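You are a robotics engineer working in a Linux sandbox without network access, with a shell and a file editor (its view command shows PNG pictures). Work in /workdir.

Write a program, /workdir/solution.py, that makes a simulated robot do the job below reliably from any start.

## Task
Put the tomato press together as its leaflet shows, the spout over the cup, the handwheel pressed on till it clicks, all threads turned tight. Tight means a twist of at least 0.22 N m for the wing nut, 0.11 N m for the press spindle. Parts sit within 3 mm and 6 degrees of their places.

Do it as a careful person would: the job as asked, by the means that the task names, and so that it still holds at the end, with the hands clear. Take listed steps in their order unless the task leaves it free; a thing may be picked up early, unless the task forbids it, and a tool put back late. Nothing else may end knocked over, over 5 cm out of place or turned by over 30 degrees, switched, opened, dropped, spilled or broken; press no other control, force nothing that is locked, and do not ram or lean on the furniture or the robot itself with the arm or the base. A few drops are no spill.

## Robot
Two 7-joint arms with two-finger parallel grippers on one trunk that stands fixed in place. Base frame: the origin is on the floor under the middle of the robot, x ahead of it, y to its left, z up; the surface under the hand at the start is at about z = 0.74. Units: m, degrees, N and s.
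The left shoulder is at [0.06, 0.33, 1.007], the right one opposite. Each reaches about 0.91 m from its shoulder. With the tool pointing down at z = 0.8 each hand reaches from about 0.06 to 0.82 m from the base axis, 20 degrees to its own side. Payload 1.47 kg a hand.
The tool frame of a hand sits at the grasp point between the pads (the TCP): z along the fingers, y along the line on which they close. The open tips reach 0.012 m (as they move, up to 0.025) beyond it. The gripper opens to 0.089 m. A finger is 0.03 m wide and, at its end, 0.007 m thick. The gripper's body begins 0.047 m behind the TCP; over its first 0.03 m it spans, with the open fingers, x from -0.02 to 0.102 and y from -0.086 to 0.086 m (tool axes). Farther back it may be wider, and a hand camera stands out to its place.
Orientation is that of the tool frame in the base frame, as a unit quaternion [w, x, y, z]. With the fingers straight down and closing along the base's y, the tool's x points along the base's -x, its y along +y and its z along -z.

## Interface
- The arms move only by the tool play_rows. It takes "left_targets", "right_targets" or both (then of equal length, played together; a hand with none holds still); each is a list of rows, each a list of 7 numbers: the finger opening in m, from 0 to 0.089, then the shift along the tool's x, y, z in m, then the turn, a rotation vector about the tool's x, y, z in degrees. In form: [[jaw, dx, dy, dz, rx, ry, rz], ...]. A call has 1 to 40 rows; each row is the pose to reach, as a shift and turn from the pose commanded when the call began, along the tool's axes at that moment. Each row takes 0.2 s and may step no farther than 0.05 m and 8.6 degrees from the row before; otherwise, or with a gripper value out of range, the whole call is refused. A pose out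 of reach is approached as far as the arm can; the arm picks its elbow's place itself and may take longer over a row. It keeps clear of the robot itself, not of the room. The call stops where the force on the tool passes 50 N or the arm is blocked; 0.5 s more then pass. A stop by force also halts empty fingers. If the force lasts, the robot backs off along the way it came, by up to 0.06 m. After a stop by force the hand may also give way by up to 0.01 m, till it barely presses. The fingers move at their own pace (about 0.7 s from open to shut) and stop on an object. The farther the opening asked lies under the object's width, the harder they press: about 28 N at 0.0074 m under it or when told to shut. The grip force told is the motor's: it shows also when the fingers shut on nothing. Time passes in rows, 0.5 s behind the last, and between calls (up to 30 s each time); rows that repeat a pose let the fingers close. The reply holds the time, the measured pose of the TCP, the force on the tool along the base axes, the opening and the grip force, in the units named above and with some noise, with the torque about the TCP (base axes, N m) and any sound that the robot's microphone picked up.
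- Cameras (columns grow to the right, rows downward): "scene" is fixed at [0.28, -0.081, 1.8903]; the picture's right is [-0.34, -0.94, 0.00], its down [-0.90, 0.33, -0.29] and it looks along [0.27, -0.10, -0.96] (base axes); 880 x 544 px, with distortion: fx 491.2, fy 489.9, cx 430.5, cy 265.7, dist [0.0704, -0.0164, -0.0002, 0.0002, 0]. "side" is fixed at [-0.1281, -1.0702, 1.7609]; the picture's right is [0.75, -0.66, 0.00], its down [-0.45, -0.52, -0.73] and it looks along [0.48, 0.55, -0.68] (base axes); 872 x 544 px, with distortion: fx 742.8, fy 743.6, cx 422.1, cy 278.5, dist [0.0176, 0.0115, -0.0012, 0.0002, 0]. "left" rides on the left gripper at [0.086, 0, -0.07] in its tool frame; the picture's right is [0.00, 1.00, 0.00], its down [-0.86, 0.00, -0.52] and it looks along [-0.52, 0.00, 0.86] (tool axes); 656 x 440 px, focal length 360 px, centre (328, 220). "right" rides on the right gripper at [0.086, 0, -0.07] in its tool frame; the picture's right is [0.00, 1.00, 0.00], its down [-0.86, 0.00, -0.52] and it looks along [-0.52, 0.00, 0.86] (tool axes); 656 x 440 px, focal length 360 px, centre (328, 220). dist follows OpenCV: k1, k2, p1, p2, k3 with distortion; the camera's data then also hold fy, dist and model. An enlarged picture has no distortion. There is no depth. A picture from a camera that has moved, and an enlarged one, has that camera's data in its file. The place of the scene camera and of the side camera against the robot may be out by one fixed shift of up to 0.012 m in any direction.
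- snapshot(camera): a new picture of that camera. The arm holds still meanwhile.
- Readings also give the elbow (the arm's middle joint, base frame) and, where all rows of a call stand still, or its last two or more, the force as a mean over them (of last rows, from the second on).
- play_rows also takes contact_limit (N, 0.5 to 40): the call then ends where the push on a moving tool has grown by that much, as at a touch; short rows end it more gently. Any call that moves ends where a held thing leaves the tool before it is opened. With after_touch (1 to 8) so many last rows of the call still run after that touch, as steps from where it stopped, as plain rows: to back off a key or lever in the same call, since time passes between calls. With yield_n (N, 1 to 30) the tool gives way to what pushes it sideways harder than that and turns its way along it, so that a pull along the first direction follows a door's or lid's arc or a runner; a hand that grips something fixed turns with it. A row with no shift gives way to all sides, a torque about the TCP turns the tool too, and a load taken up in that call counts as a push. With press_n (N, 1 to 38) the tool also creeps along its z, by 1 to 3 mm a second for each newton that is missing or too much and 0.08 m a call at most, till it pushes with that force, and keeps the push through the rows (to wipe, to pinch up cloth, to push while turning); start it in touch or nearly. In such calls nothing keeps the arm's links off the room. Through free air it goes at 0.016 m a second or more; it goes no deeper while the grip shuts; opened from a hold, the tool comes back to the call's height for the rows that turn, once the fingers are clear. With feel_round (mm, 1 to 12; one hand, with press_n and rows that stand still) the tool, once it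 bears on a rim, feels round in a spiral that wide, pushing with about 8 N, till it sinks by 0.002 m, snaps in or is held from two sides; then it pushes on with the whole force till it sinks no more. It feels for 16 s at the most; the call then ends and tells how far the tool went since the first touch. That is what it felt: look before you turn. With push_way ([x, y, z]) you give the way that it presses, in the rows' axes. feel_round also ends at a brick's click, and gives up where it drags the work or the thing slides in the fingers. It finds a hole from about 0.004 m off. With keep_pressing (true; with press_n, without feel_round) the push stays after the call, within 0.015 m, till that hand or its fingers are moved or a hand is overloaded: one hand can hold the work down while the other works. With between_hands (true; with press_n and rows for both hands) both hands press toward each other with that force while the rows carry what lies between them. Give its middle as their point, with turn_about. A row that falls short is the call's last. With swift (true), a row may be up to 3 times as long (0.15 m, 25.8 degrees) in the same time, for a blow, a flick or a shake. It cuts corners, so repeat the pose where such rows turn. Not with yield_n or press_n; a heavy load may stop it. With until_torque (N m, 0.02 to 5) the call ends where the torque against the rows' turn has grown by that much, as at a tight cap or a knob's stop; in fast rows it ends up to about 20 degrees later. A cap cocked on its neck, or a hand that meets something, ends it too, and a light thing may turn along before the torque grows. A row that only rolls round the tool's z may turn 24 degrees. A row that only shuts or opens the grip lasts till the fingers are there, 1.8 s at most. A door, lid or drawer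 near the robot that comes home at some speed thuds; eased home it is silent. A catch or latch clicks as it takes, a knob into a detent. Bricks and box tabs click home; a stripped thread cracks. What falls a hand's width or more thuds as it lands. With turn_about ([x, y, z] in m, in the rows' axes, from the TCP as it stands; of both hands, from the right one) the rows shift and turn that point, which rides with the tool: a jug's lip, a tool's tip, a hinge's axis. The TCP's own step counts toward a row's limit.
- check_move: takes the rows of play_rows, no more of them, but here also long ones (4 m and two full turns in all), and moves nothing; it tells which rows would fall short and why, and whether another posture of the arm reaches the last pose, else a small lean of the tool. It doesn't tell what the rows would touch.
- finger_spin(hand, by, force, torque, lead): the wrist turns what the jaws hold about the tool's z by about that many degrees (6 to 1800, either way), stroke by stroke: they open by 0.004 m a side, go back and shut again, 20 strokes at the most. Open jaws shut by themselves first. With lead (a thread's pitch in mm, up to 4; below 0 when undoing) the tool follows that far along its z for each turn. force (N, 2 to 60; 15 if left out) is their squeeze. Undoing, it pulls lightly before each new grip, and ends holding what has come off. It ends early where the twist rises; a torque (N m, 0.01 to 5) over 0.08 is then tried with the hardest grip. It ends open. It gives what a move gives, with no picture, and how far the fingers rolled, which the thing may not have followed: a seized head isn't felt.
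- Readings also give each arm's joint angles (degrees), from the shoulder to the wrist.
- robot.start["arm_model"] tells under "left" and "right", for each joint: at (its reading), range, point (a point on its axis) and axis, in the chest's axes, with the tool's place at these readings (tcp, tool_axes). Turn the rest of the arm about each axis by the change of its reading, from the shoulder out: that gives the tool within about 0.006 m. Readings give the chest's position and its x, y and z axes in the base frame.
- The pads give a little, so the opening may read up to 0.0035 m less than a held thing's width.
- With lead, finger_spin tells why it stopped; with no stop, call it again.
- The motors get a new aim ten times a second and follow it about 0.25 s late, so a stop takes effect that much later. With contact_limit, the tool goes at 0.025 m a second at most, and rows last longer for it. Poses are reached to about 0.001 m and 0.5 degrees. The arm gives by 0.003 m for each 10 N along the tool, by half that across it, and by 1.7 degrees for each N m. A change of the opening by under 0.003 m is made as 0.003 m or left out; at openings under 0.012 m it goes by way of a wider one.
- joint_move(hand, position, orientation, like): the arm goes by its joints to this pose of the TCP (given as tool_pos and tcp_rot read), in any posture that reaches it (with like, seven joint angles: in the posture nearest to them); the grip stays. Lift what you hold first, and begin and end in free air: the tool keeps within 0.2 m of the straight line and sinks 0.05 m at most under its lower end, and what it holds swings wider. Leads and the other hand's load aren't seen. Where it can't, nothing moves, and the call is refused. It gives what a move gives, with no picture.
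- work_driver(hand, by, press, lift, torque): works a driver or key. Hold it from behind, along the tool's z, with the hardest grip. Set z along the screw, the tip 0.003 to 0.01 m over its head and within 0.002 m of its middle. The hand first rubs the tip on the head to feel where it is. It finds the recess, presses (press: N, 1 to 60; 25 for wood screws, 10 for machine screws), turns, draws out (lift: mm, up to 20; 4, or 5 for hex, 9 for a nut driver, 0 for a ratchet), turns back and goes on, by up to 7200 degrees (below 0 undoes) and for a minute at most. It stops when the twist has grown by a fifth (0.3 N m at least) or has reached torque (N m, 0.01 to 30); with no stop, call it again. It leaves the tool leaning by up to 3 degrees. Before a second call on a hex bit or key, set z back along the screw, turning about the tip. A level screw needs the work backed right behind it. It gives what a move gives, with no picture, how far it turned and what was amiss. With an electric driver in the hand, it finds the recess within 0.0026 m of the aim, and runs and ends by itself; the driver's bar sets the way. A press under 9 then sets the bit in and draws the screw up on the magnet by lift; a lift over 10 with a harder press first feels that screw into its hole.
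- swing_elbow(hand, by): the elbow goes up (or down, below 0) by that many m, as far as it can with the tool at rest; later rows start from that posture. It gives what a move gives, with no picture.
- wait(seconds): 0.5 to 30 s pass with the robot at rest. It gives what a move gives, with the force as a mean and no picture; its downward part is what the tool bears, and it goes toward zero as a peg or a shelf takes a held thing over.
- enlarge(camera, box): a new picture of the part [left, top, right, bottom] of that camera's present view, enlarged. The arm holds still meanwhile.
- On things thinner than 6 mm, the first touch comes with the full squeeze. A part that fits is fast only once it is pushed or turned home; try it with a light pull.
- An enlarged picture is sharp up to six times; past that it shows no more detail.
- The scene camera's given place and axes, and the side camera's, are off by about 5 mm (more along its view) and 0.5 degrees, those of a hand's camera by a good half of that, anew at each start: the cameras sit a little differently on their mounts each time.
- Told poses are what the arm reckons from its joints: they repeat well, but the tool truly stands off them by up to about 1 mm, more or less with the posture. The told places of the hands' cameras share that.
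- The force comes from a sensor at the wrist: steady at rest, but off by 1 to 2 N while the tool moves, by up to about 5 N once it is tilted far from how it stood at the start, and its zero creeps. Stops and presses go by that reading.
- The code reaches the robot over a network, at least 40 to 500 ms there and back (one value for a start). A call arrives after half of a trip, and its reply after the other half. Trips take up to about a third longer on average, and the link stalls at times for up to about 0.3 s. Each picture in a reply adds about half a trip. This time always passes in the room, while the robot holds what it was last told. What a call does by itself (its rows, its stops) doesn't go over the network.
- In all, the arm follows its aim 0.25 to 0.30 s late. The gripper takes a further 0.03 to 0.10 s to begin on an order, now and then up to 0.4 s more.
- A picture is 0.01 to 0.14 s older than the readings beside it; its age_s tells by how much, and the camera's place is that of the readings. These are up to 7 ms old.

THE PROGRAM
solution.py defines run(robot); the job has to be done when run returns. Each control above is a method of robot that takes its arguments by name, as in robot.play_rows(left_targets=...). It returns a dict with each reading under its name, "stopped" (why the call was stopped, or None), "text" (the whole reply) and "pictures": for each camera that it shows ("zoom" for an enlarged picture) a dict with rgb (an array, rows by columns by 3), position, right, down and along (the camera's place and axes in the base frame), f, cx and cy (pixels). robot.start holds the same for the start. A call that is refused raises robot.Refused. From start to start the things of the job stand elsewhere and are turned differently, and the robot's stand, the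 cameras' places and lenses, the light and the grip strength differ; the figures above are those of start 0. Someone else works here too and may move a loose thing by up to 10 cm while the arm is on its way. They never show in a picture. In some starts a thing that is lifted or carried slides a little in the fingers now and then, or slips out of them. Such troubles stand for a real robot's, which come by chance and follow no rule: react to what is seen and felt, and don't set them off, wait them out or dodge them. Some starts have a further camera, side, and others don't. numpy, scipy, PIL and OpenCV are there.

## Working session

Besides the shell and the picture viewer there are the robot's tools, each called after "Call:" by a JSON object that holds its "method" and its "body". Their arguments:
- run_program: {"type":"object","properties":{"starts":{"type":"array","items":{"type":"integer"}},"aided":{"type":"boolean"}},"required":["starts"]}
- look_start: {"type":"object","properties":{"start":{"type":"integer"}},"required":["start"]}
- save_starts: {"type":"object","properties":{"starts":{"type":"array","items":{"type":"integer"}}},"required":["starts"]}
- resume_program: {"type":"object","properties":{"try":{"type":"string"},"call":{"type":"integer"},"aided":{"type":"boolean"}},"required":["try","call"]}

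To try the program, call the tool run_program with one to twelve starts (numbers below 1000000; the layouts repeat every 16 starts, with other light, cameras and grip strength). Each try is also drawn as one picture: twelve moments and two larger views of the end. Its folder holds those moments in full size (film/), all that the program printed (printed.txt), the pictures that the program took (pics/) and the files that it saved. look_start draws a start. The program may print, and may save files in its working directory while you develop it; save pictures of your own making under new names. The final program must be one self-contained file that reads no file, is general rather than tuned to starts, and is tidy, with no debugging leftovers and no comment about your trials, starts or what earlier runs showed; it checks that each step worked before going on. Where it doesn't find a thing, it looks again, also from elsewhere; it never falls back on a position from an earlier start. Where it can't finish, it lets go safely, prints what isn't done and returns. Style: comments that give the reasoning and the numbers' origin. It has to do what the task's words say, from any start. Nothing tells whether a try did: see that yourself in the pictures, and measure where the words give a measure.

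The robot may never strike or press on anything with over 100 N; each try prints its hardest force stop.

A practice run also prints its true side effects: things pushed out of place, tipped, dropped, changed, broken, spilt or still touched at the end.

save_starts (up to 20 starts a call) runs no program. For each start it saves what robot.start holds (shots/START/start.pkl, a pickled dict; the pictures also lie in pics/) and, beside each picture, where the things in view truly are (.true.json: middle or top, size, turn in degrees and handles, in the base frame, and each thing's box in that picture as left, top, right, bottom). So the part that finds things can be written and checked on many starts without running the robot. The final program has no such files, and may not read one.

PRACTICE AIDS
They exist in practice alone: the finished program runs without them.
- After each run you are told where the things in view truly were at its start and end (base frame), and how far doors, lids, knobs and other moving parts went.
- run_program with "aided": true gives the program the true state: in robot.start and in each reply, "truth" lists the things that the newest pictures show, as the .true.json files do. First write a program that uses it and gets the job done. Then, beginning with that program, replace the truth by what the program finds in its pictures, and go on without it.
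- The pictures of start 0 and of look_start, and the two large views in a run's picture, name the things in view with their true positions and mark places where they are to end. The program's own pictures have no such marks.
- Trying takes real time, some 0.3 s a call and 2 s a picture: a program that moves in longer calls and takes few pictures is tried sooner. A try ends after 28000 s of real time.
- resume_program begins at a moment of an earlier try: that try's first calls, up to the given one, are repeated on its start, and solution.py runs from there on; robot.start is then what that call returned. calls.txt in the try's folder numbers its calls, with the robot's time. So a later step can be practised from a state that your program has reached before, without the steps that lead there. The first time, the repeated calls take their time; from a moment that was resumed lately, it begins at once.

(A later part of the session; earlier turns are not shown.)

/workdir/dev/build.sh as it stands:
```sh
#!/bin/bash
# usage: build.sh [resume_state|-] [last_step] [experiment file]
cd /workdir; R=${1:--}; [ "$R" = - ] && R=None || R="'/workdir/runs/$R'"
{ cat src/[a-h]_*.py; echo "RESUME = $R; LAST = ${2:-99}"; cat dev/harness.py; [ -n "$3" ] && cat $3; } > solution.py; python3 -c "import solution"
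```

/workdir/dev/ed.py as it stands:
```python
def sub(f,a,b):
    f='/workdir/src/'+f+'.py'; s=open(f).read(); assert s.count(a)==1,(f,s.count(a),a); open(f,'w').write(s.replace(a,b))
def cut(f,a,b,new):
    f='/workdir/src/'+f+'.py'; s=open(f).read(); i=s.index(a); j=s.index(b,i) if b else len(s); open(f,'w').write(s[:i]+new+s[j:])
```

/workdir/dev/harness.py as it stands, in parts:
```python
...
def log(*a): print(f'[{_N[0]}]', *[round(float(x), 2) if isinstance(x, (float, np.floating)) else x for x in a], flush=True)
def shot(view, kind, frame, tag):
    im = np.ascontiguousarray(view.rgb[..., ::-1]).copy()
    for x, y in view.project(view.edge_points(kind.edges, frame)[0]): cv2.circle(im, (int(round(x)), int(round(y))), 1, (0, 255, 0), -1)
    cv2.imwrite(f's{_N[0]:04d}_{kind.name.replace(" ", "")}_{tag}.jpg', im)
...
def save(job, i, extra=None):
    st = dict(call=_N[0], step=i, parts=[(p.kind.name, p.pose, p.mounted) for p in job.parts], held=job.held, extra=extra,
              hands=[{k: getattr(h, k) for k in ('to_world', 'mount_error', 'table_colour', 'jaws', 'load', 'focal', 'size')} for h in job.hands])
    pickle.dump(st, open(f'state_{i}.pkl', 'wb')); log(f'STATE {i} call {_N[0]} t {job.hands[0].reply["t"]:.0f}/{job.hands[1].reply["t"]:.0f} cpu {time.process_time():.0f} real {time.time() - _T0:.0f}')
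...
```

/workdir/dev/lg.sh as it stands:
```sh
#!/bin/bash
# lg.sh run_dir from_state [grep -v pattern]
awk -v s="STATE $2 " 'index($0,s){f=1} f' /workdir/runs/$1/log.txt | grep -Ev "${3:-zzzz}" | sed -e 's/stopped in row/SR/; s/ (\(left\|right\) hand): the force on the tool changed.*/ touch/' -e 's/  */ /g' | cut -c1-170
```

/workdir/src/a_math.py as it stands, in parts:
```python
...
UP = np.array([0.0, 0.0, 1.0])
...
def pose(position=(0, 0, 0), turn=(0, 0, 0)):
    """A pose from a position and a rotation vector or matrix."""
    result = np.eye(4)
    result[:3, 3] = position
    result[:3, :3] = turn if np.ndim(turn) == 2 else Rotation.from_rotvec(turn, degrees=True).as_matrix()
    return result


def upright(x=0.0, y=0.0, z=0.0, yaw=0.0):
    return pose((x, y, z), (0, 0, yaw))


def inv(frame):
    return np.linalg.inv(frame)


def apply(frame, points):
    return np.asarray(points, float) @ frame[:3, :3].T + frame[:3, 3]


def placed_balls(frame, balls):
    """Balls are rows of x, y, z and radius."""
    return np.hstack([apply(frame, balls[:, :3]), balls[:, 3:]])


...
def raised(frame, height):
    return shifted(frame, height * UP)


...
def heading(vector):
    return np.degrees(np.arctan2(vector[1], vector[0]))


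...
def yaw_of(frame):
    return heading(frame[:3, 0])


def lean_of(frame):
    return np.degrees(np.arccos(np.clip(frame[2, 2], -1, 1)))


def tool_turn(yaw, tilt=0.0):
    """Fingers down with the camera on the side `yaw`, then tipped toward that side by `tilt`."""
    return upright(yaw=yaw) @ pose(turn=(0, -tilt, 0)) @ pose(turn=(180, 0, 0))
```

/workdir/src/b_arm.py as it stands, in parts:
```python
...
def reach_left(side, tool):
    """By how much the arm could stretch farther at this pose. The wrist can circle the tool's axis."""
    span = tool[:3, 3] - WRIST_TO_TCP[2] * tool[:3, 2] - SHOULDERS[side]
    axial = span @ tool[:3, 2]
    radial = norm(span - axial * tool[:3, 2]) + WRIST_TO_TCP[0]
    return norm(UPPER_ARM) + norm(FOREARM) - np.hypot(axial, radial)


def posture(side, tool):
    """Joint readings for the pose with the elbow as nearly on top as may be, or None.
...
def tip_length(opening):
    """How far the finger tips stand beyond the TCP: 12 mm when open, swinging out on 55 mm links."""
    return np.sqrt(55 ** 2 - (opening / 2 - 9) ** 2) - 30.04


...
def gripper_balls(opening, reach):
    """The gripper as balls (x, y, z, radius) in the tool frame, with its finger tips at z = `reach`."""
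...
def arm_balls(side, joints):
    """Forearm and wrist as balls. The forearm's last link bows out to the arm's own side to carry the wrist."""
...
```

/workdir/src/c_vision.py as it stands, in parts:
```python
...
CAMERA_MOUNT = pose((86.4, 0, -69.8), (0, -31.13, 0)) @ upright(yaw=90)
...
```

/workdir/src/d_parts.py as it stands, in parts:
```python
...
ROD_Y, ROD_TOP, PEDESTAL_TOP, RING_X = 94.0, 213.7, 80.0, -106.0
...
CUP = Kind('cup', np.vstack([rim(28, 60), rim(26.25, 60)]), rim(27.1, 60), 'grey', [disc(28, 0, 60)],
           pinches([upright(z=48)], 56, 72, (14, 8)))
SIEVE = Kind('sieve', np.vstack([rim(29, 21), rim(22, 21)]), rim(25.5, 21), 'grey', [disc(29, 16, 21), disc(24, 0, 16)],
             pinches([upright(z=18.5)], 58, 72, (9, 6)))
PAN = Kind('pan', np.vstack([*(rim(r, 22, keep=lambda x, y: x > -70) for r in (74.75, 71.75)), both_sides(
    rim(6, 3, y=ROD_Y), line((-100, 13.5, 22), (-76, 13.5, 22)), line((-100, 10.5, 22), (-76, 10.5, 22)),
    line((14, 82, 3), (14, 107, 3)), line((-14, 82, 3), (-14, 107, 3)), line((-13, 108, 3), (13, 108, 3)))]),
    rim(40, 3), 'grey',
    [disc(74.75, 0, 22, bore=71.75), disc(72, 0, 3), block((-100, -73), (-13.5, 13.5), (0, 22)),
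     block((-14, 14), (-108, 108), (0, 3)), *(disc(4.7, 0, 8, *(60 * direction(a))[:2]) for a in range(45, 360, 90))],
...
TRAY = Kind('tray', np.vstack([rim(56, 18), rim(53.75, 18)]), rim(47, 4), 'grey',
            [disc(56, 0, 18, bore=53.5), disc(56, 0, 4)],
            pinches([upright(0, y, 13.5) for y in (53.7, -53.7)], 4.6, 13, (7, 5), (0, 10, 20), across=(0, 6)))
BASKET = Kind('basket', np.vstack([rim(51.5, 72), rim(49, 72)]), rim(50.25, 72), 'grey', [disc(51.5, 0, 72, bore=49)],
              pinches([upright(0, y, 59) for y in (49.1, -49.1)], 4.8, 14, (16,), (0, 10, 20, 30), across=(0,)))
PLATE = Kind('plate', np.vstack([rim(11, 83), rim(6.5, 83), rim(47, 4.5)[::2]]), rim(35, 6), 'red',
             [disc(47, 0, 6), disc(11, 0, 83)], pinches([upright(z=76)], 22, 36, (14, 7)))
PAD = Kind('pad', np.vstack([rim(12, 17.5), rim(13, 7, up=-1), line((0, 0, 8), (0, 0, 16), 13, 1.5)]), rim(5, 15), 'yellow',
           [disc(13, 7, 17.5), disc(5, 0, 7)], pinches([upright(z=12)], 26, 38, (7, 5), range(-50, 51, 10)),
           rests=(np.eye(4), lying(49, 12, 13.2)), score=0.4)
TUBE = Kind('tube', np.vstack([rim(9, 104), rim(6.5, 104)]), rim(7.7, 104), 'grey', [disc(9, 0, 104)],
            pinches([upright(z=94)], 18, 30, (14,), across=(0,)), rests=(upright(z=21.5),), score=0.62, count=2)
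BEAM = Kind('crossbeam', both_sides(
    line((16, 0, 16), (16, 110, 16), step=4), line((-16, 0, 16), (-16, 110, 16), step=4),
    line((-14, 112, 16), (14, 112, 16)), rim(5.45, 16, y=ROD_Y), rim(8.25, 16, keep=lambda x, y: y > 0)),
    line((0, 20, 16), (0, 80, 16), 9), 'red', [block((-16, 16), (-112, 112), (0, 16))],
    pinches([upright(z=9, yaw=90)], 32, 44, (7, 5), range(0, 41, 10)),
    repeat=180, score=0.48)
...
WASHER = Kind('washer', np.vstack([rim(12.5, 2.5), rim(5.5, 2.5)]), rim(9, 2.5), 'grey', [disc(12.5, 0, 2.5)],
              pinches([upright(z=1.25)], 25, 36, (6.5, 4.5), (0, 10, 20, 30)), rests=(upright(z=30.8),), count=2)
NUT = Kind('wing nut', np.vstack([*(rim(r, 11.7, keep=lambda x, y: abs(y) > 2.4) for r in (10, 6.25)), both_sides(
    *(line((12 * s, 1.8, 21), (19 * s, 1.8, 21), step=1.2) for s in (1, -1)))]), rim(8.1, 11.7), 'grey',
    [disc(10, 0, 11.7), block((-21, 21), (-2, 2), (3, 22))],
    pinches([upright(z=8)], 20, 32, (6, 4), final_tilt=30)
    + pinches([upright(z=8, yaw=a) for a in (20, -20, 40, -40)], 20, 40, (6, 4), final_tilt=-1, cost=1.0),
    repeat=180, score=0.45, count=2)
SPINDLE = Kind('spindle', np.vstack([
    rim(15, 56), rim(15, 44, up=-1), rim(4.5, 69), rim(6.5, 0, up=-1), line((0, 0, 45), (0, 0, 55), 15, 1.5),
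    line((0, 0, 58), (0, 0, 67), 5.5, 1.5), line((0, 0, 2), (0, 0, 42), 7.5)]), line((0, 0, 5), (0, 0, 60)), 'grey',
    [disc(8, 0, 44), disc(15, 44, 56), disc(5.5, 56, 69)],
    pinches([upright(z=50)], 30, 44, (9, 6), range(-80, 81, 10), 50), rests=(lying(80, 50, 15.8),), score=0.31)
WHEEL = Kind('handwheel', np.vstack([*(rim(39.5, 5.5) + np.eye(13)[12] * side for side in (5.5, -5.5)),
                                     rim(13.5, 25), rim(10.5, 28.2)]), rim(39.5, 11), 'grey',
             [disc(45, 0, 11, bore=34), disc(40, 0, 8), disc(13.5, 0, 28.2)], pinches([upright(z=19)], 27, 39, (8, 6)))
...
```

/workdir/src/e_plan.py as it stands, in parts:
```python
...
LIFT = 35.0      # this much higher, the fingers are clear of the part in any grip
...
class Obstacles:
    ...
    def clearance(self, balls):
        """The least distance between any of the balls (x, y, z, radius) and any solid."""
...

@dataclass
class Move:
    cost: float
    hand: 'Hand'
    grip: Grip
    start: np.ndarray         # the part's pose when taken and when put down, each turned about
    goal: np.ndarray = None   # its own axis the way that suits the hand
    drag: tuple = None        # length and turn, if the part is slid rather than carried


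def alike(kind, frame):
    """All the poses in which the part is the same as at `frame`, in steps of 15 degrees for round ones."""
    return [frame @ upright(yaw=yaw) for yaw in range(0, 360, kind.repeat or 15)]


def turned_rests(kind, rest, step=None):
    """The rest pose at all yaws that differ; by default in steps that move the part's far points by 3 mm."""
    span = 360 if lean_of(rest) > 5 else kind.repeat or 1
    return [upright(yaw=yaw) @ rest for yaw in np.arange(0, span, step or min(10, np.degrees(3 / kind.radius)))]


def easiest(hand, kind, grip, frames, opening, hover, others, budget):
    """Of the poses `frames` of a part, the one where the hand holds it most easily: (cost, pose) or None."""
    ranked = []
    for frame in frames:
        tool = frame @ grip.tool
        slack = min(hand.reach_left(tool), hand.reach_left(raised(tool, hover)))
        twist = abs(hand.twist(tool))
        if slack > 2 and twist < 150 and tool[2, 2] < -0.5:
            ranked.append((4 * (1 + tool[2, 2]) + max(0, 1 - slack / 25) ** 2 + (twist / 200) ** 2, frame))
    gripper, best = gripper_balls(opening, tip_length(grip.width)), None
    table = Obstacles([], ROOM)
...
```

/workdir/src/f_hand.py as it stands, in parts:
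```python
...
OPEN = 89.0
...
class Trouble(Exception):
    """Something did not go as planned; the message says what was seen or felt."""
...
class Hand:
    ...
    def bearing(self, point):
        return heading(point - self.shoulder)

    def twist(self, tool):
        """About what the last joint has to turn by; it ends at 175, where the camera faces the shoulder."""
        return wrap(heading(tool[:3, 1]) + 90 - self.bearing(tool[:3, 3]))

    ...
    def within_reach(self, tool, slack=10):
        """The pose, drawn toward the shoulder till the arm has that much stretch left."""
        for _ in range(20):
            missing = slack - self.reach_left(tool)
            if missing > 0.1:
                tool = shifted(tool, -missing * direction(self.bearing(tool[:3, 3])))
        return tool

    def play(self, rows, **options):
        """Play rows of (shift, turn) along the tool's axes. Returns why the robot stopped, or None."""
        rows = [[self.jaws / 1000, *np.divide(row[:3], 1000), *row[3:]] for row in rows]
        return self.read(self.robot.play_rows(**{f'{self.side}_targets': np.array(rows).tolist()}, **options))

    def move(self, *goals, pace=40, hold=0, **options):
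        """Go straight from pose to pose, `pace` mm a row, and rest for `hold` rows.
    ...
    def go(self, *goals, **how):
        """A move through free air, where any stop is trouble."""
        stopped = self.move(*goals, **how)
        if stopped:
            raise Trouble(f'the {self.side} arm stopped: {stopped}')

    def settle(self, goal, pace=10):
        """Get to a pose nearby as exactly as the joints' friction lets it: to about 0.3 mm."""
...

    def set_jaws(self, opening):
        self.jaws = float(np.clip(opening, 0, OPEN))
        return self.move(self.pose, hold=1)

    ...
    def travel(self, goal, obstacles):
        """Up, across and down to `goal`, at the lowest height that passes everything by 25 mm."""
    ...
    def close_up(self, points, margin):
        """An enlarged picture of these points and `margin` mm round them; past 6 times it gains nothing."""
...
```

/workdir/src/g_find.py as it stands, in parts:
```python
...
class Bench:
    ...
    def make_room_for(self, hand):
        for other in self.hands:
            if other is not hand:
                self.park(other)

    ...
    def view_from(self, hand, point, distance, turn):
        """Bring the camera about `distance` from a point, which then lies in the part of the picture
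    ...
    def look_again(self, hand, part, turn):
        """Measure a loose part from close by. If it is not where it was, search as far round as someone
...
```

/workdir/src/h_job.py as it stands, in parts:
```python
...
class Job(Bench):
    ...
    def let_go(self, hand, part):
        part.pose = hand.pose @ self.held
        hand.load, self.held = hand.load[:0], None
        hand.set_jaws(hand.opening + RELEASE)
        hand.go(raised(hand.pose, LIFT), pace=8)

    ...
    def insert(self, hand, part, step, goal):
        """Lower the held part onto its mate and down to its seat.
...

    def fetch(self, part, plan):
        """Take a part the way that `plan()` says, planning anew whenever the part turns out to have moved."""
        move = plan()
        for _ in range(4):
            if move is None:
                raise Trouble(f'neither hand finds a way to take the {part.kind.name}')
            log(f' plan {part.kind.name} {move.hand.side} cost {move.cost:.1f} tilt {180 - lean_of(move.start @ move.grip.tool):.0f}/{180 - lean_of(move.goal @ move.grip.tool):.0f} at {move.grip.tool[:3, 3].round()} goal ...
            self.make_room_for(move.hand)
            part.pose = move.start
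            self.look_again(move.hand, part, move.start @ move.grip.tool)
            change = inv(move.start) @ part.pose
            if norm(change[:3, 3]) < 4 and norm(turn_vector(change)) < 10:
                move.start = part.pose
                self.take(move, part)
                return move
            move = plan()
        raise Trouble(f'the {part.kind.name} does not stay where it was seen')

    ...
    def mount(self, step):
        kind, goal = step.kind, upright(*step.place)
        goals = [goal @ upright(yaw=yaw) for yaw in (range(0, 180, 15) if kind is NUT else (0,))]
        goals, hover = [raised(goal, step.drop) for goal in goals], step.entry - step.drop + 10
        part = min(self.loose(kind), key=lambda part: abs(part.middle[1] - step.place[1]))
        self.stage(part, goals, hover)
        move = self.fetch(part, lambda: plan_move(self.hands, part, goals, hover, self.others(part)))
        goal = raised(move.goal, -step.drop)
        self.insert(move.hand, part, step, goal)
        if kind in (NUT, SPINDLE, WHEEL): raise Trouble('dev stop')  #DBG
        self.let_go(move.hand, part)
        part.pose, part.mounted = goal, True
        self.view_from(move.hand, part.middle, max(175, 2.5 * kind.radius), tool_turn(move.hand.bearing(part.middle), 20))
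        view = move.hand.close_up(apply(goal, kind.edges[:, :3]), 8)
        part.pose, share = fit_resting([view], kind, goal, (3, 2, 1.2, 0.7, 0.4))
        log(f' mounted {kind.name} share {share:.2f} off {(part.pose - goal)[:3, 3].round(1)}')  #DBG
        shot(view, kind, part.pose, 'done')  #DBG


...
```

```bash
cd /workdir
cat > dev/p.py <<'EOF'
from ed import *
cut('h_job', '@dataclass\nclass Step', 'RUBS =', '''@dataclass
class Thread:
    pitch: float
    seat: float      # the height of the part's origin when it is screwed home
    torque: float    # the twist aimed for, in N m
    hold: float      # the finger tips' height over the origin while turning,
    width: float     # what they hold there,
    gap: float       # and the opening that clears the part on the way back


@dataclass
class Step:
    kind: Kind
    place: tuple      # where the part's origin comes to rest when it is lowered
    entry: float      # how far over that place it first meets what takes it
    push: float       # the force that counts as a touch: more would turn the part in an off-centre grip
    drop: float = 0   # it is let go this much higher, where the fingers would otherwise touch down first
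    thread: Thread = None


# The leaflet's order. Heights follow from the parts' sizes, stacked on the pedestal or the base plate.
STEPS = (
    Step(CUP, (RING_X, 0, 12), 4, 3), Step(SIEVE, (RING_X, 0, 56), 14, 3, 8),
    Step(PAN, (0, 0, 80), ROD_TOP - 80, 2), Step(TRAY, (0, 0, 84), 4, 2), Step(BASKET, (0, 0, 88), 13, 2),
    Step(PLATE, (0, 0, 88), 71, 4), Step(PAD, (0, 0, 164), 7, 6),
    *(Step(TUBE, (0, y, 84), ROD_TOP - 84, 6) for y in (ROD_Y, -ROD_Y)),
    Step(BEAM, (0, 0, 188), ROD_TOP - 188, 4),
    *(Step(WASHER, (0, y, 204), ROD_TOP - 204, 3, 5.5) for y in (ROD_Y, -ROD_Y)),
    *(Step(NUT, (0, y, 213), 1, 4, thread=Thread(1.5, 206, 0.45, 13.2, 4, 52)) for y in (ROD_Y, -ROD_Y)),
    Step(SPINDLE, (0, 0, 203), 1, 4, thread=Thread(3, 181, 0.22, 45, 30, 40)), Step(WHEEL, (0, 0, 241), 10, 5))
''')
sub('h_job', '''    def fetch(self, part, plan):''', '''    def turning_range(self, hand, part, goal):
        """How far the held part can be turned either way about its axis at `goal`, to 60 degrees."""
        obstacles, limits = self.obstacles(part), []
        for way in (1, -1):
            for angle in range(0, 61, 5):
                tool = goal @ upright(yaw=way * (angle + 5)) @ inv(self.held)
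                joints = hand.posture(tool) if hand.reach_left(raised(tool, 12)) > 3 else None
                if joints is None or abs(hand.twist(tool)) > 150 or obstacles.clearance(hand.arm_balls(joints)) < 10 \\
                        or obstacles.clearance(placed_balls(tool, gripper_balls(OPEN // 2, tip_length(OPEN // 2)))) < 2:
                    break
            limits.append(way * angle)
        return limits

    def start_thread(self, hand, part, step, goal):
        """Set a threaded part on and give it its first turn in the grip that it came in."""
        first, last = self.turning_range(hand, part, goal)
        log(f'  turning range {first} {last}')  #DBG
        self.insert(hand, part, step, goal @ upright(yaw=first))
        def pull(tag):  #DBG
            a, f = hand.pose, hand.force  #DBG
            hand.move(raised(a, 2.5), pace=0.8, hold=2)  #DBG
            log(f'  pull {tag} rose {(hand.pose - a)[2, 3]:.1f} F {f} -> {hand.force}')  #DBG
            hand.move(raised(a, -1), pace=0.8, hold=2)  #DBG
            log(f'  back {(hand.pose @ self.held - goal)[:3, 3].round(1)} F {hand.force}')  #DBG
        pull('before')  #DBG
        start = hand.pose @ self.held
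        hand.move(*(start @ upright(yaw=-angle) @ inv(self.held) for angle in range(0, first - last + 1, 5)), hold=2,
                  press_n=step.push, push_way=(-hand.pose[2, :3]).tolist())
        log(f'  turned {(hand.pose @ self.held - goal)[:3, 3].round(1)} F {hand.force} T {hand.torque}')  #DBG
        pull('after')  #DBG

    def screw_home(self, hand, part, thread):
        """Run a started thread down in half turns, with the fingers pointing down its axis, and tighten it."""
        axis, height, turned = part.pose[:3, 3] * (1, 1, 0), part.pose[2, 3], 0.0
        tips = axis + (height + thread.hold) * UP
        hand = max(self.hands, key=lambda each: (-lean_of(each.over(tips, thread.width) @ tool_turn(0)), each is hand))
        self.make_room_for(hand)
        # The strokes end a quarter turn from the middle of the wrist's range, which leaves room to tighten.
        roll = (hand.bearing(tips) - yaw_of(part.pose) + 90) % 180 - 90 if part.kind.repeat else -90
        hand.jaws = thread.gap
        hand.travel(hand.over(tips + 25 * UP, thread.width, roll), self.obstacles())
        log(f'  screw {hand.side} lean {180 - lean_of(hand.over(tips, thread.width)):.1f} roll {roll:.0f}')  #DBG
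        for _ in range(40):
            hand.settle(hand.over(tips - turned / 360 * thread.pitch * UP, thread.width, roll), pace=5)
            zero = hand.torque
            hand.set_jaws(thread.width - 8)
            start = hand.pose
            stopped = hand.roll(90 - roll, press_n=3, until_torque=0.1)
            stroke = yaw_of(inv(start) @ hand.pose @ upright(yaw=-90)) + 90
            turned += stroke
            log(f'  stroke {stroke:.0f} total {turned:.0f} z {start[2, 3]:.1f} -> {hand.pose[2, 3]:.1f} w {hand.opening:.1f} F {hand.force} T {hand.torque - zero} {stopped and stopped[:60]}')  #DBG
            if part.kind is SPINDLE: tips[2] += hand.pose[2, 3] - start[2, 3] + stroke / 360 * thread.pitch  #DBG
            if stopped:
                break
            hand.set_jaws(thread.gap)
            hand.roll(-180)
            roll = -90
        for _ in range(20):
            felt = []
            for _ in range(3):
                hand.roll(0)
                felt.append((hand.torque - zero)[2])
            log(f'  felt {np.round(felt, 2)} yaw {yaw_of(hand.pose):.1f} w {hand.opening:.1f} F {hand.force} T {hand.torque - zero}')  #DBG
            if np.mean(felt) > thread.torque:
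                break
            hand.roll(3)
        hand.set_jaws(thread.gap)
        hand.go(hand.within_reach(raised(hand.pose, 25)), pace=8)
        return hand

    def fetch(self, part, plan):''')
cut('h_job', "        self.insert(move.hand, part, step, goal)\n", "        view = move.hand.close_up(apply(goal", '''        hand = move.hand
        if step.thread:
            self.start_thread(hand, part, step, goal)
            self.let_go(hand, part)
            part.pose = goal = upright(*step.place[:2], part.pose[2, 3], yaw_of(part.pose))
            self.view_from(hand, part.middle, 150, tool_turn(hand.bearing(part.middle), 50)); shot(hand.close_up(apply(goal, kind.edges[:, :3]), 15), kind, goal, 'started')  #DBG
            save(self, f'{kind.name[-3:]}{step.place[1]:.0f}')  #DBG
            hand = self.screw_home(hand, part, step.thread)
            goal[2, 3] = step.thread.seat
        else:
            self.insert(hand, part, step, goal)
            if kind is WHEEL: raise Trouble('dev stop')  #DBG
            self.let_go(hand, part)
        part.pose, part.mounted = goal, True
        self.view_from(hand, part.middle, max(175, 2.5 * kind.radius), tool_turn(hand.bearing(part.middle), 20))
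''')
sub('h_job', "view = move.hand.close_up(apply(goal", "view = hand.close_up(apply(goal")
sub('h_job', "hand.go(raised(hand.pose, LIFT), pace=8)", "hand.go(hand.within_reach(raised(hand.pose, LIFT), 2), pace=8)")
sub('f_hand', '''    def play(self, rows, **options):''', '''    def over(self, tips, opening, roll=0.0):
        """The pose with the finger tips at this point and the fingers down, rolled clockwise by `roll`.
        At the top of the press the arm is at full stretch, and may have to lean them out by a few degrees."""
        for lean in np.arange(0, 20, 0.5):
            tool = pose(tips + 4 * UP) @ tool_turn(self.bearing(tips), lean) @ upright(z=4 - tip_length(opening), yaw=roll)
            if self.reach_left(tool) > 6:
                break
        return tool

    def play(self, rows, **options):''')
sub('f_hand', '''    def set_jaws(self, opening):''', '''    def roll(self, angle, **options):
        """Roll about the tool's axis, in rows of 22.5 degrees at most (they may have 24)."""
        angles = np.linspace(0, angle, int(abs(angle) / 22.6) + 2)[1:]
        return self.play([(0, 0, 0, 0, 0, each) for each in (*angles, angle)], **options)

    def set_jaws(self, opening):''')
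EOF
cd dev; python3 p.py; cd ..; dev/build.sh 015_start7/state_12.pkl 99
```

```text
(no output)
```

Call:
{"method": "resume_program", "body": {"try": "015_start7", "call": 493}}

```text
start 7: the program ran to its end; ended at 1423 s after 323 calls; force stops 0; side effects: none; picture: runs/018_start7/film.png
truly, at the start (base frame, m): juice cup middle [0.51, 0.262, 0.77], turned -22.0 degrees; seed sieve middle [0.731, 0.445, 0.75], turned 144.0 degrees; juice pan middle [0.733, 0.267, 0.751], turned -86.0 degrees; drain tray middle [0.486, 0.47, 0.749], turned -180.0 degrees; press basket middle [0.568, -0.186, 0.776], turned -97.0 degrees; pressing plate middle [0.766, -0.182, 0.781], turned -98.0 degrees; thrust pad middle [0.724, -0.454, 0.749], turned -57.0 degrees; spacer tube middle [0.648, -0.306, 0.814], turned -83.0 degrees; washer middle [0.578, -0.314, 0.772], turned -83.0 degrees; spacer tube middle [0.704, -0.299, 0.814], turned -83.0 degrees; washer middle [0.584, -0.367, 0.772], turned -83.0 degrees; crossbeam middle [0.809, 0.02, 0.748], turned -90.0 degrees; wing nut middle [0.663, -0.181, 0.751], turned -52.0 degrees; wing nut middle [0.62, -0.458, 0.751], turned -92.0 degrees; press spindle middle [0.433, -0.308, 0.753], turned 179.0 degrees; handwheel middle [0.871, -0.336, 0.754], turned 166.0 degrees
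truly, at the end (base frame, m): juice cup middle [0.564, 0.015, 0.782], turned -37.0 degrees; seed sieve middle [0.564, 0.015, 0.806], turned 42.0 degrees; juice pan middle [0.657, 0.014, 0.831], turned -90.0 degrees; drain tray middle [0.67, 0.014, 0.833], turned 134.0 degrees; press basket middle [0.67, 0.015, 0.864], turned -52.0 degrees; pressing plate middle [0.67, 0.015, 0.869], turned -83.0 degrees; thrust pad middle [0.67, 0.015, 0.913], turned -57.0 degrees; spacer tube middle [0.67, -0.078, 0.876], turned -68.0 degrees; washer middle [0.67, 0.109, 0.945], turned -53.0 degrees; spacer tube middle [0.671, 0.109, 0.876], turned -53.0 degrees; washer middle [0.67, -0.078, 0.945], turned -66.0 degrees; crossbeam middle [0.67, 0.015, 0.936], turned -90.0 degrees; wing nut middle [0.67, 0.109, 0.957], turned -150.0 degrees; wing nut middle [0.67, -0.079, 0.957], turned 47.0 degrees; press spindle middle [0.433, -0.308, 0.753], turned 179.0 degrees; handwheel middle [0.871, -0.336, 0.754], turned 166.0 degrees
```

```bash
cd /workdir; dev/lg.sh 018_start7 12 'travel|score|seen|camera off'; ls runs/018_start7
```

```text
[493] STATE 12 call 493 t 862/862 cpu 1 real 537
[493] plan wing nut right cost 1.8 tilt 20/20 at [ 4. 0. 30.] goal [ 0. 94. 213.]
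[501] low look share 0.93 shift [ 0.1 -0.2 0. ]
[509] gripped 18.7 (want 20) miss [ 0.5 -0. -0.1] force [-0.3 0.6 0. ]
[512] held share 0.82 x [ 0. 0.3 -0. 0.2 0. -0.1] width 18.7 F [-0.1 0.7 -0.2]
[512] turning range 40 -25
[516] held share 0.84 x [ 0. 0.3 -0. 0.2 0. -0.1] width 18.7 F [-0.2 0.9 -0.2]
[520] down -> [-0.4 -0.5 0.3] entry 1.0 F [0.4 0.1 0.3] SR 6 touch
[521] pull before rose 3.1 F [0.6 0.9 0.1] -> [-0.2 0.6 -0.1]
[522] back [-0.2 -0. 0.4] F [1.1 3.1 1.3]
[523] turned [ 0.3 0. -0.3] F [3.3 4.9 4.5] T [ 0.01 -0.04 -0.03]
[524] pull after rose 0.0 F [3.3 4.9 4.5] -> [0.8 3.4 1.5]
[525] back [ 0.4 0. -0.3] F [4. 5.9 2.2]
[530] STATE nut94 call 530 t 862/925 cpu 1 real 627
[534] screw left lean 0.0 roll -25
[539] stroke 114 total 114 z 251.0 -> 250.5 w 4.0 F [-0.3 0.4 2.8] T [0.02 0.04 0.01] None
[546] stroke 180 total 295 z 250.3 -> 249.7 w 4.0 F [0. 0.1 2.8] T [-0.03 0.04 -0.02] None
[553] stroke 180 total 475 z 249.6 -> 248.9 w 4.0 F [-0.2 -0.4 2.9] T [0.03 0.01 0.04] None
[560] stroke 180 total 655 z 249.9 -> 249.2 w 4.0 F [-3.2 -1. 4. ] T [0.04 0.02 0.04] None
[567] stroke 181 total 836 z 248.0 -> 247.5 w 4.0 F [-1. -0.3 3.2] T [0.03 0.13 0.04] None
[574] stroke 180 total 1016 z 247.8 -> 246.9 w 4.0 F [0.3 0.2 3.2] T [ 0.04 -0.04 0.02] None
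[581] stroke 180 total 1196 z 247.6 -> 246.9 w 4.0 F [-0.4 0.3 2.7] T [0.05 0. 0.03] None
[588] stroke 180 total 1376 z 245.8 -> 245.0 w 4.0 F [-4.4 1.6 3.4] T [0.04 0.07 0.05] None
[593] stroke 180 total 1556 z 244.9 -> 244.3 w 4.0 F [-0.5 -0.1 3.7] T [0.01 0.03 0.03] None
[600] stroke 180 total 1736 z 244.3 -> 243.6 w 4.0 F [ 0. -2.1 2.6] T [-0.27 0.06 0. ] None
[607] stroke 21 total 1757 z 244.6 -> 244.5 w 4.0 F [ 0. -0.2 0.1] T [ 0.13 -0.1 -0.1 ] SR 3 (left hand): the torque grew by the amount 
[610] felt [-0.01 -0.02 -0.03] yaw 49.2 w 4.0 F [-0.9 0.1 0.7] T [-0.12 0.16 -0.03]
[614] felt [0.17 0.13 0.14] yaw 46.5 w 4.0 F [ 0.4 -0.1 -0.6] T [ 0.11 -0.11 0.14]
[618] felt [0.2 0.14 0.17] yaw 43.6 w 4.0 F [ 0.6 -0.2 -0.8] T [ 0.1 -0.1 0.17]
[622] felt [0.2 0.27 0.18] yaw 40.7 w 4.0 F [-1.2 0.2 0.5] T [-0.16 0.15 0.18]
[626] felt [0.34 0.28 0.24] yaw 37.7 w 4.0 F [-0.6 -0.1 -0.1] T [ 0.14 -0.23 0.24]
[630] felt [0.4 0.36 0.27] yaw 34.6 w 4.5 F [-0.9 0.2 0.3] T [-0.17 0.22 0.27]
[634] felt [0.49 0.33 0.3 ] yaw 31.7 w 4.5 F [-2.1 -0.2 0.6] T [ 0.08 -0.1 0.3 ]
[638] felt [0.49 0.5 0.41] yaw 28.7 w 4.5 F [-0.3 0. 0.1] T [-0.18 0.28 0.41]
[643] mounted wing nut share 0.37 off [0.1 1. 0. ]
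[643] STATE 13 call 643 t 1123/934 cpu 2 real 956
[643] plan wing nut right cost 0.2 tilt 0/0 at [ 0. 0. 27.] goal [ 0. -94. 213.]
[652] low look share 0.94 shift [0.4 0.3 0. ]
[660] gripped 18.7 (want 20) miss [ 0.1 -0. 0.9] force [-0.3 0.5 -0.1]
[663] held share 0.85 x [ 0. 0.3 0. -0.1 0. 0. ] width 18.7 F [-0.2 0.4 -0.1]
[663] turning range 60 -60
[667] held share 0.80 x [ 0. 0.3 0. -0. 0. 0.1] width 18.7 F [0. 0.4 0. ]
[671] down -> [0.2 0.1 2.4] entry 1.0 F [ 0.3 -0.1 -0.2] SR 4 touch
[672] rub 1.0 -> [0.5 0.3 0.7] F [0.9 0.1 2.6] aim [0.1 0. ] None
[673] down -> [0.5 0.3 0.7] entry 1.0 F [1.2 0.6 0.6] SR 5 touch
[674] pull before rose 0.0 F [0.9 0.9 0.7] -> [ 3.5 1.7 -2.7]
[675] back [0.5 0.3 0.7] F [ 2.7 1.8 -2.5]
[677] turned [0.1 0.1 0. ] F [-0.4 0. 4. ] T [-0.1 0.02 0.02]
[678] pull after rose 0.0 F [-0.4 0. 4. ] -> [-0.4 0.2 0.6]
[679] back [0.1 0.1 0. ] F [-0.5 0.3 0.2]
[684] STATE nut-94 call 684 t 1130/1203 cpu 2 real 1066
[685] screw right lean 0.0 roll 68
[688] stroke 22 total 22 z 251.1 -> 251.0 w 4.0 F [2.2 1.3 2.4] T [-0.01 -0.02 0.01] None
[695] stroke 180 total 202 z 250.0 -> 249.1 w 4.0 F [-0.8 0.7 3.2] T [ 0. -0.03 0. ] None
[702] stroke 180 total 382 z 250.0 -> 249.4 w 4.0 F [-1.8 -1.3 3.3] T [0.01 0.04 0.05] None
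[709] stroke 180 total 562 z 248.8 -> 247.9 w 4.0 F [0.8 2.1 3.2] T [-0.03 0.02 0.04] None
[716] stroke 180 total 743 z 248.4 -> 247.7 w 4.0 F [-1.7 -0.8 3.4] T [-0.1 -0.03 0.04] None
[723] stroke 180 total 923 z 247.6 -> 246.6 w 4.0 F [0.2 1. 2.7] T [ 0. 0.01 -0.02] None
[730] stroke 180 total 1103 z 246.8 -> 246.1 w 4.0 F [-0.4 0.5 3.6] T [-0.02 0.06 0.04] None
[736] stroke 180 total 1283 z 245.5 -> 244.5 w 4.0 F [-0.2 0.1 3.5] T [-0.05 0.09 0.04] None
[743] stroke 180 total 1463 z 246.0 -> 245.1 w 4.0 F [ 1.2 -0.3 3.6] T [ 0.08 -0.02 0.03] None
[750] stroke 180 total 1643 z 244.5 -> 243.6 w 4.0 F [-2.5 -1.2 2.7] T [-0.02 0.06 0.03] None
[757] stroke 40 total 1683 z 243.9 -> 243.8 w 4.0 F [-0.4 0.4 0.8] T [-0.15 0.07 -0.13] SR 3 (right hand): the torque grew by the amount
[760] felt [-0.02 -0.04 -0.07] yaw 72.8 w 4.0 F [-1.6 -1.1 0.9] T [ 0.22 0.02 -0.07]
[764] felt [0.13 0.16 0.1 ] yaw 70.1 w 4.0 F [-0.7 0. 0.2] T [-0.15 0.12 0.1 ]
[768] felt [0.17 0.16 0.19] yaw 67.3 w 4.0 F [1.4 1.8 0. ] T [-0.2 0.1 0.19]
[772] felt [0.26 0.21 0.28] yaw 64.3 w 4.0 F [1.4 1.5 0.2] T [-0.02 0. 0.28]
[776] felt [0.3 0.29 0.26] yaw 61.5 w 4.0 F [1.1 1.1 0.1] T [-0.25 0.18 0.26]
[780] felt [0.32 0.36 0.26] yaw 58.2 w 4.5 F [-1.5 -0.9 1.2] T [0.05 0.05 0.26]
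[784] felt [0.42 0.4 0.33] yaw 55.5 w 4.5 F [ 1.1 0.8 -0.1] T [-0.26 0.21 0.33]
[788] felt [0.39 0.37 0.33] yaw 52.3 w 4.5 F [-0.8 -0.5 0.8] T [-0.12 0.16 0.33]
[792] felt [0.48 0.45 0.41] yaw 49.6 w 4.5 F [1. 1.4 0.3] T [ 0.07 -0.07 0.41]
[796] felt [0.49 0.5 0.43] yaw 46.6 w 4.5 F [-1.8 -1. 1.2] T [ 0.18 -0.04 0.43]
[801] mounted wing nut share 0.32 off [-1.2 -0.4 0. ]
[801] STATE 14 call 801 t 1130/1394 cpu 3 real 1463
[801] plan spindle right cost 3.3 tilt 40/40 at [-12. 0. 64.] goal [ 0. 0. 203.]
[816] EXC the spindle is not where it was
[816] STATE end call 816 t 1130/1422 cpu 5 real 1481
calls.txt
film
film.png
log.txt
pics
printed.txt
s0497_wingnut_look.jpg
s0501_wingnut_low.jpg
s0512_wingnut_held.jpg
s0516_wingnut_held.jpg
s0530_wingnut_started.jpg
s0643_wingnut_done.jpg
s0648_wingnut_look.jpg
s0652_wingnut_low.jpg
s0663_wingnut_held.jpg
s0667_wingnut_held.jpg
s0684_wingnut_started.jpg
s0801_wingnut_done.jpg
solution.py
state_12.pkl
state_13.pkl
state_14.pkl
state_end.pkl
state_nut-94.pkl
state_nut94.pkl
```

```bash
cd /workdir; dev/lg.sh 018_start7 14 ; ls runs/018_start7/pics | tail -12; cat dev/mont.py; grep -n "spindle" runs/015_start7/log.txt | head
```

```text
[801] STATE 14 call 801 t 1130/1394 cpu 3 real 1463
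[801] plan spindle right cost 3.3 tilt 40/40 at [-12. 0. 64.] goal [ 0. 0. 203.]
[803] travel right [-231. -368. 94.] top 302 lack 0 miss [-0.6 0.7 -0.4] slack 280 elbow 545/546 armroom 236 q7 35
[807] travel right [-274. -325. 281.] top 281 lack 0 miss [ 0.4 0.4 -0.4] slack 365 elbow 512/511 armroom 443 q7 -3
[812] spindle score 0.55 at [-236. -323. 13.] free 98 grey
[812] seen spindle moved by [-0. -0.5 0. ]
[814] travel right [-231. -368. 94.] top 280 lack 0 miss [-0.2 0.5 -0.5] slack 280 elbow 545/546 armroom 236 q7 35
[816] EXC the spindle is not where it was
[816] STATE end call 816 t 1130/1422 cpu 5 real 1481
866_zoom.json
866_zoom.png
870_zoom.json
870_zoom.png
871_zoom.json
871_zoom.png
872_zoom.json
872_zoom.png
873_zoom.json
873_zoom.png
877_zoom.json
877_zoom.png
import sys
from PIL import Image, ImageDraw
import numpy as np
def mont(files,out,cols=2,gain=None,w=None):
    ims=[Image.open(f).convert('RGB') if isinstance(f,str) else Image.fromarray(f) for f in files]
    if w: ims=[i.resize((w,int(i.height*w/i.width)),Image.LANCZOS) for i in ims]
    W=max(i.width for i in ims);H=max(i.height for i in ims)
    M=Image.new('RGB',(W*cols,H*((len(ims)+cols-1)//cols)))
    for k,i in enumerate(ims):
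        if gain: i=Image.fromarray((255*(np.array(i)/255.)**gain).astype('uint8'))
        if isinstance(files[k],str): ImageDraw.Draw(i).text((2,2),files[k].split('/')[-1],fill=(0,255,255))
        M.paste(i,((k%cols)*W,(k//cols)*H))
    M.save(out)
if __name__=='__main__':
    a=sys.argv[1:]; cols=2; gain=None; w=None
    while a[0].startswith('-'):
        if a[0]=='-c': cols=int(a[1])
        if a[0]=='-g': gain=float(a[1])
        if a[0]=='-w': w=int(a[1])
        a=a[2:]
    mont(a,'/workdir/pics/m.png',cols,gain,w)
45:[93]     spindle score 0.47 at [-237. -322.   13.] free 99 grey
49:[93] survey [('base', [0.0, 0.0], 0), ('leaflet', [174.0, 129.0], 0), ('rack', [-34.0, -350.0], 6), ('pan', [76.0, 252.0], 4), ('tray', [-186.0, 453.0], 0), ('basket', [-102.0, -201.0], 0), ('handwheel', [202.0, -351.0], 0), ('plate', [97.0, -197.0], 0), ('crossbeam', [139.0, 5.0], -180), ('cup', [-159.0, 247.0], 0), ('sieve', [61.0, 429.0], 0), ('tube', [-22.0, -321.0], 0), ('tube', [34.0, -314.0], 0), ('washer', [-91.0, -329.0], 0), ('washer', [-85.0, -382.0], 0), ('pad', [55.0, -469.0], 0), ('spindle', [-236.0, -323.0], -82), ('wing nut', [-50.0, -473.0], 88), ('wing nut', [-6.0, -196.0], 128)]
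```

```bash
cd /workdir; python3 dev/mont.py -c 2 runs/018_start7/pics/877_zoom.png runs/018_start7/s0801_wingnut_done.jpg runs/018_start7/s0684_wingnut_started.jpg runs/018_start7/s0643_wingnut_done.jpg
```

```text
(no output)
```

View /workdir/pics/m.png

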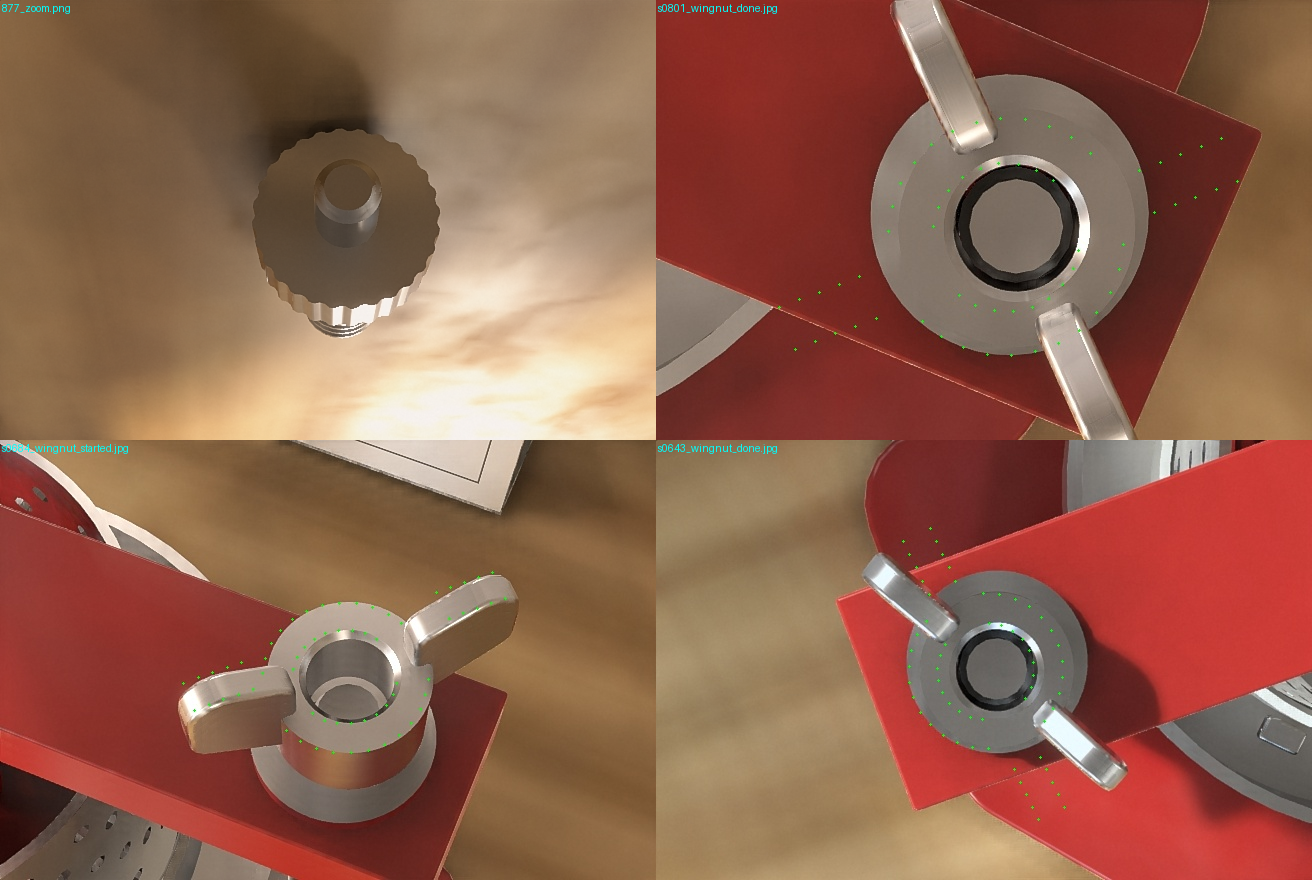

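```bash
cd /workdir; cat > dev/p.py <<'EOF'
from ed import *
sub('h_job', '''            self.look_again(move.hand, part, move.start @ move.grip.tool)
''', '''            turn = move.start @ move.grip.tool
            if lean_of(turn @ CAMERA_MOUNT) < 145:   # in this grip the camera would look too flat to search with
                turn = tool_turn(heading(turn[:3, 1]) + 90, 15)
            self.look_again(move.hand, part, turn)
''')
sub('h_job', "            goal[2, 3] = step.thread.seat\n", "            goal = upright(*step.place[:2], step.thread.seat, yaw_of(hand.pose))\n")
EOF
cd dev; python3 p.py; cd ..; dev/build.sh 018_start7/state_14.pkl 99
```

```text
(no output)
```

Call:
{"method": "resume_program", "body": {"try": "018_start7", "call": 801}}

```text
start 7: the program ran to its end; ended at 1702 s after 165 calls; force stops 0; side effects: tp wheel is still touched; picture: runs/019_start7/film.png
truly, at the start (base frame, m): juice cup middle [0.51, 0.262, 0.77], turned -22.0 degrees; seed sieve middle [0.731, 0.445, 0.75], turned 144.0 degrees; juice pan middle [0.733, 0.267, 0.751], turned -86.0 degrees; drain tray middle [0.486, 0.47, 0.749], turned -180.0 degrees; press basket middle [0.568, -0.186, 0.776], turned -97.0 degrees; pressing plate middle [0.766, -0.182, 0.781], turned -98.0 degrees; thrust pad middle [0.724, -0.454, 0.749], turned -57.0 degrees; spacer tube middle [0.648, -0.306, 0.814], turned -83.0 degrees; washer middle [0.578, -0.314, 0.772], turned -83.0 degrees; spacer tube middle [0.704, -0.299, 0.814], turned -83.0 degrees; washer middle [0.584, -0.367, 0.772], turned -83.0 degrees; crossbeam middle [0.809, 0.02, 0.748], turned -90.0 degrees; wing nut middle [0.663, -0.181, 0.751], turned -52.0 degrees; wing nut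 middle [0.62, -0.458, 0.751], turned -92.0 degrees; press spindle middle [0.433, -0.308, 0.753], turned 179.0 degrees; handwheel middle [0.871, -0.336, 0.754], turned 166.0 degrees
truly, at the end (base frame, m): juice cup middle [0.564, 0.015, 0.782], turned -37.0 degrees; seed sieve middle [0.564, 0.015, 0.806], turned 42.0 degrees; juice pan middle [0.657, 0.014, 0.831], turned -90.0 degrees; drain tray middle [0.67, 0.014, 0.833], turned 134.0 degrees; press basket middle [0.67, 0.015, 0.864], turned -52.0 degrees; pressing plate middle [0.67, 0.015, 0.869], turned -83.0 degrees; spacer tube middle [0.67, -0.078, 0.876], turned -68.0 degrees; washer middle [0.67, 0.109, 0.945], turned -53.0 degrees; spacer tube middle [0.671, 0.109, 0.876], turned -53.0 degrees; washer middle [0.67, -0.078, 0.945], turned -66.0 degrees; crossbeam middle [0.67, 0.015, 0.936], turned -90.0 degrees; wing nut middle [0.67, 0.109, 0.957], turned -150.0 degrees; wing nut middle [0.67, -0.079, 0.957], turned 47.0 degrees; press spindle middle [0.67, 0.015, 0.957], turned -51.0 degrees; handwheel middle [0.67, 0.015, 0.994], turned -163.0 degrees; press base middle [0.626, 0.015, 0.847], turned -90.0 degrees
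```

```bash
cd /workdir; dev/lg.sh 019_start7 14 'travel|score|seen|camera off'; ls runs/019_start7
```

```text
[801] STATE 14 call 801 t 1394/1394 cpu 1 real 981
[801] plan spindle right cost 3.3 tilt 40/40 at [-12. 0. 64.] goal [ 0. 0. 203.]
[809] low look share 0.48 shift [0.8 0.3 0. ]
[815] gripped 29.5 (want 30) miss [-0.7 0. -0.6] force [-0.3 0.3 0.3]
[818] held share 0.38 x [-0. 0. -0. 0.3 0. -1.8] width 29.5 F [-0.3 0.4 -1.2]
[818] turning range 60 -60
[822] held share 0.32 x [-0. 0.1 0. -0.3 0. -0.6] width 29.5 F [-0.1 0.4 -1.2]
[826] down -> [ 0.1 -0.7 -0.2] entry 1.0 F [ 0. -0.6 0.9] SR 6 touch
[827] pull before rose 2.0 F [-0.2 -0.2 -0.4] -> [ 0.3 0.8 -1. ]
[828] back [-0.1 -0.7 0.7] F [-0.4 1.3 1.6]
[830] turned [-0.1 0.1 -0.6] F [-1.8 3.2 2.9] T [-0.02 0.15 0.01]
[831] pull after rose 0.0 F [-1.8 3.2 2.9] -> [-1.4 3.2 0.3]
[832] back [-0.1 0.1 -0.6] F [-1.7 3.2 0.3]
[837] STATE dle0 call 837 t 1394/1463 cpu 2 real 1081
[841] screw left lean 4.0 roll -90
[846] stroke 180 total 180 z 272.5 -> 269.6 w 30.0 F [ 0.3 -0.2 2.5] T [-0.01 0.3 0.03] None
[851] stroke 180 total 360 z 269.2 -> 266.2 w 30.0 F [ 5.5 -2.6 3.9] T [0.04 0.33 0.04] None
[858] stroke 180 total 541 z 266.3 -> 263.5 w 30.0 F [ 1.8 -2.1 1.8] T [-0.02 0.35 0.01] None
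[865] stroke 180 total 721 z 263.5 -> 260.9 w 30.0 F [0.8 0.1 2.8] T [0.06 0.36 0.02] None
[872] stroke 180 total 901 z 261.2 -> 258.2 w 30.0 F [ 5.7 -2.7 3.7] T [0.03 0.34 0.03] None
[879] stroke 180 total 1081 z 256.9 -> 254.2 w 30.0 F [ 2.9 -0.6 2.3] T [0.11 0.24 0.02] None
[886] stroke 180 total 1261 z 254.5 -> 252.0 w 29.5 F [ 5.5 -3.7 1.9] T [-0.02 0.31 0.02] None
[893] stroke 180 total 1441 z 252.0 -> 249.4 w 29.5 F [ 7.6 -3.4 3.4] T [0.18 0.39 0.02] None
[900] stroke 180 total 1621 z 250.3 -> 247.7 w 29.5 F [ 0.5 -2.5 2.2] T [-0.03 0.21 0.02] None
[907] stroke 63 total 1684 z 247.3 -> 246.5 w 29.3 F [-1.8 1.7 0.5] T [ 0.06 -0.08 -0.13] SR 4 (left hand): the torque grew by the amount 
[910] felt [-0.13 -0.12 -0.13] yaw -0.2 w 29.3 F [-1.1 0.9 -0.5] T [ 0.1 -0.09 -0.13]
[914] felt [0.11 0.08 0.09] yaw -2.8 w 29.3 F [ 2.4 -1.5 -0.5] T [ 0.3 -0.02 0.09]
[918] felt [0.14 0.12 0.13] yaw -5.9 w 29.3 F [-0.3 0.1 -0.6] T [ 0.01 -0.03 0.13]
[922] felt [0.14 0.14 0.13] yaw -8.7 w 29.3 F [-0.4 0.1 -0.5] T [-0.01 -0.01 0.13]
[926] felt [0.17 0.15 0.15] yaw -11.7 w 29.3 F [-0.1 0.2 -0.6] T [-0.04 0.02 0.15]
[930] felt [0.18 0.17 0.15] yaw -14.8 w 29.3 F [-0.1 0.2 -0.5] T [-0.01 0.01 0.15]
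[934] felt [0.37 0.3 0.36] yaw -17.3 w 29.3 F [ 0.4 -0.2 -0.2] T [0.01 0.03 0.36]
[939] mounted spindle share 0.45 off [-0.4 -0.5 0. ]
[939] STATE 15 call 939 t 1647/1471 cpu 3 real 1440
[939] plan handwheel right cost 2.2 tilt 30/30 at [ 1. 0. 39.] goal [ 0. 0. 241.]
[949] low look share 0.86 shift [ 0.1 -0. 0. ]
[955] gripped 26.7 (want 27) miss [-0.3 0. 0. ] force [-0.3 0.5 0.1]
[958] held share 0.90 x [-0.1 0.5 -0. 0. -0. -0.6] width 26.7 F [ 0.1 0.5 -0.6]
[962] held share 0.85 x [-0. 0.4 -0. 0.3 -0. 0. ] width 26.7 F [ 0. 0.6 -0.3]
[966] down -> [-0.2 0.1 -1.4] entry 10.0 F [-0.3 -0.1 3.5] None
[966] EXC dev stop
[966] STATE end call 966 t 1656/1702 cpu 3 real 1486
calls.txt
film
film.png
log.txt
pics
printed.txt
s0805_spindle_look.jpg
s0809_spindle_low.jpg
s0818_spindle_held.jpg
s0822_spindle_held.jpg
s0837_spindle_started.jpg
s0939_spindle_done.jpg
s0945_handwheel_look.jpg
s0949_handwheel_low.jpg
s0958_handwheel_held.jpg
s0962_handwheel_held.jpg
solution.py
state_14.pkl
state_15.pkl
state_dle0.pkl
state_end.pkl
```

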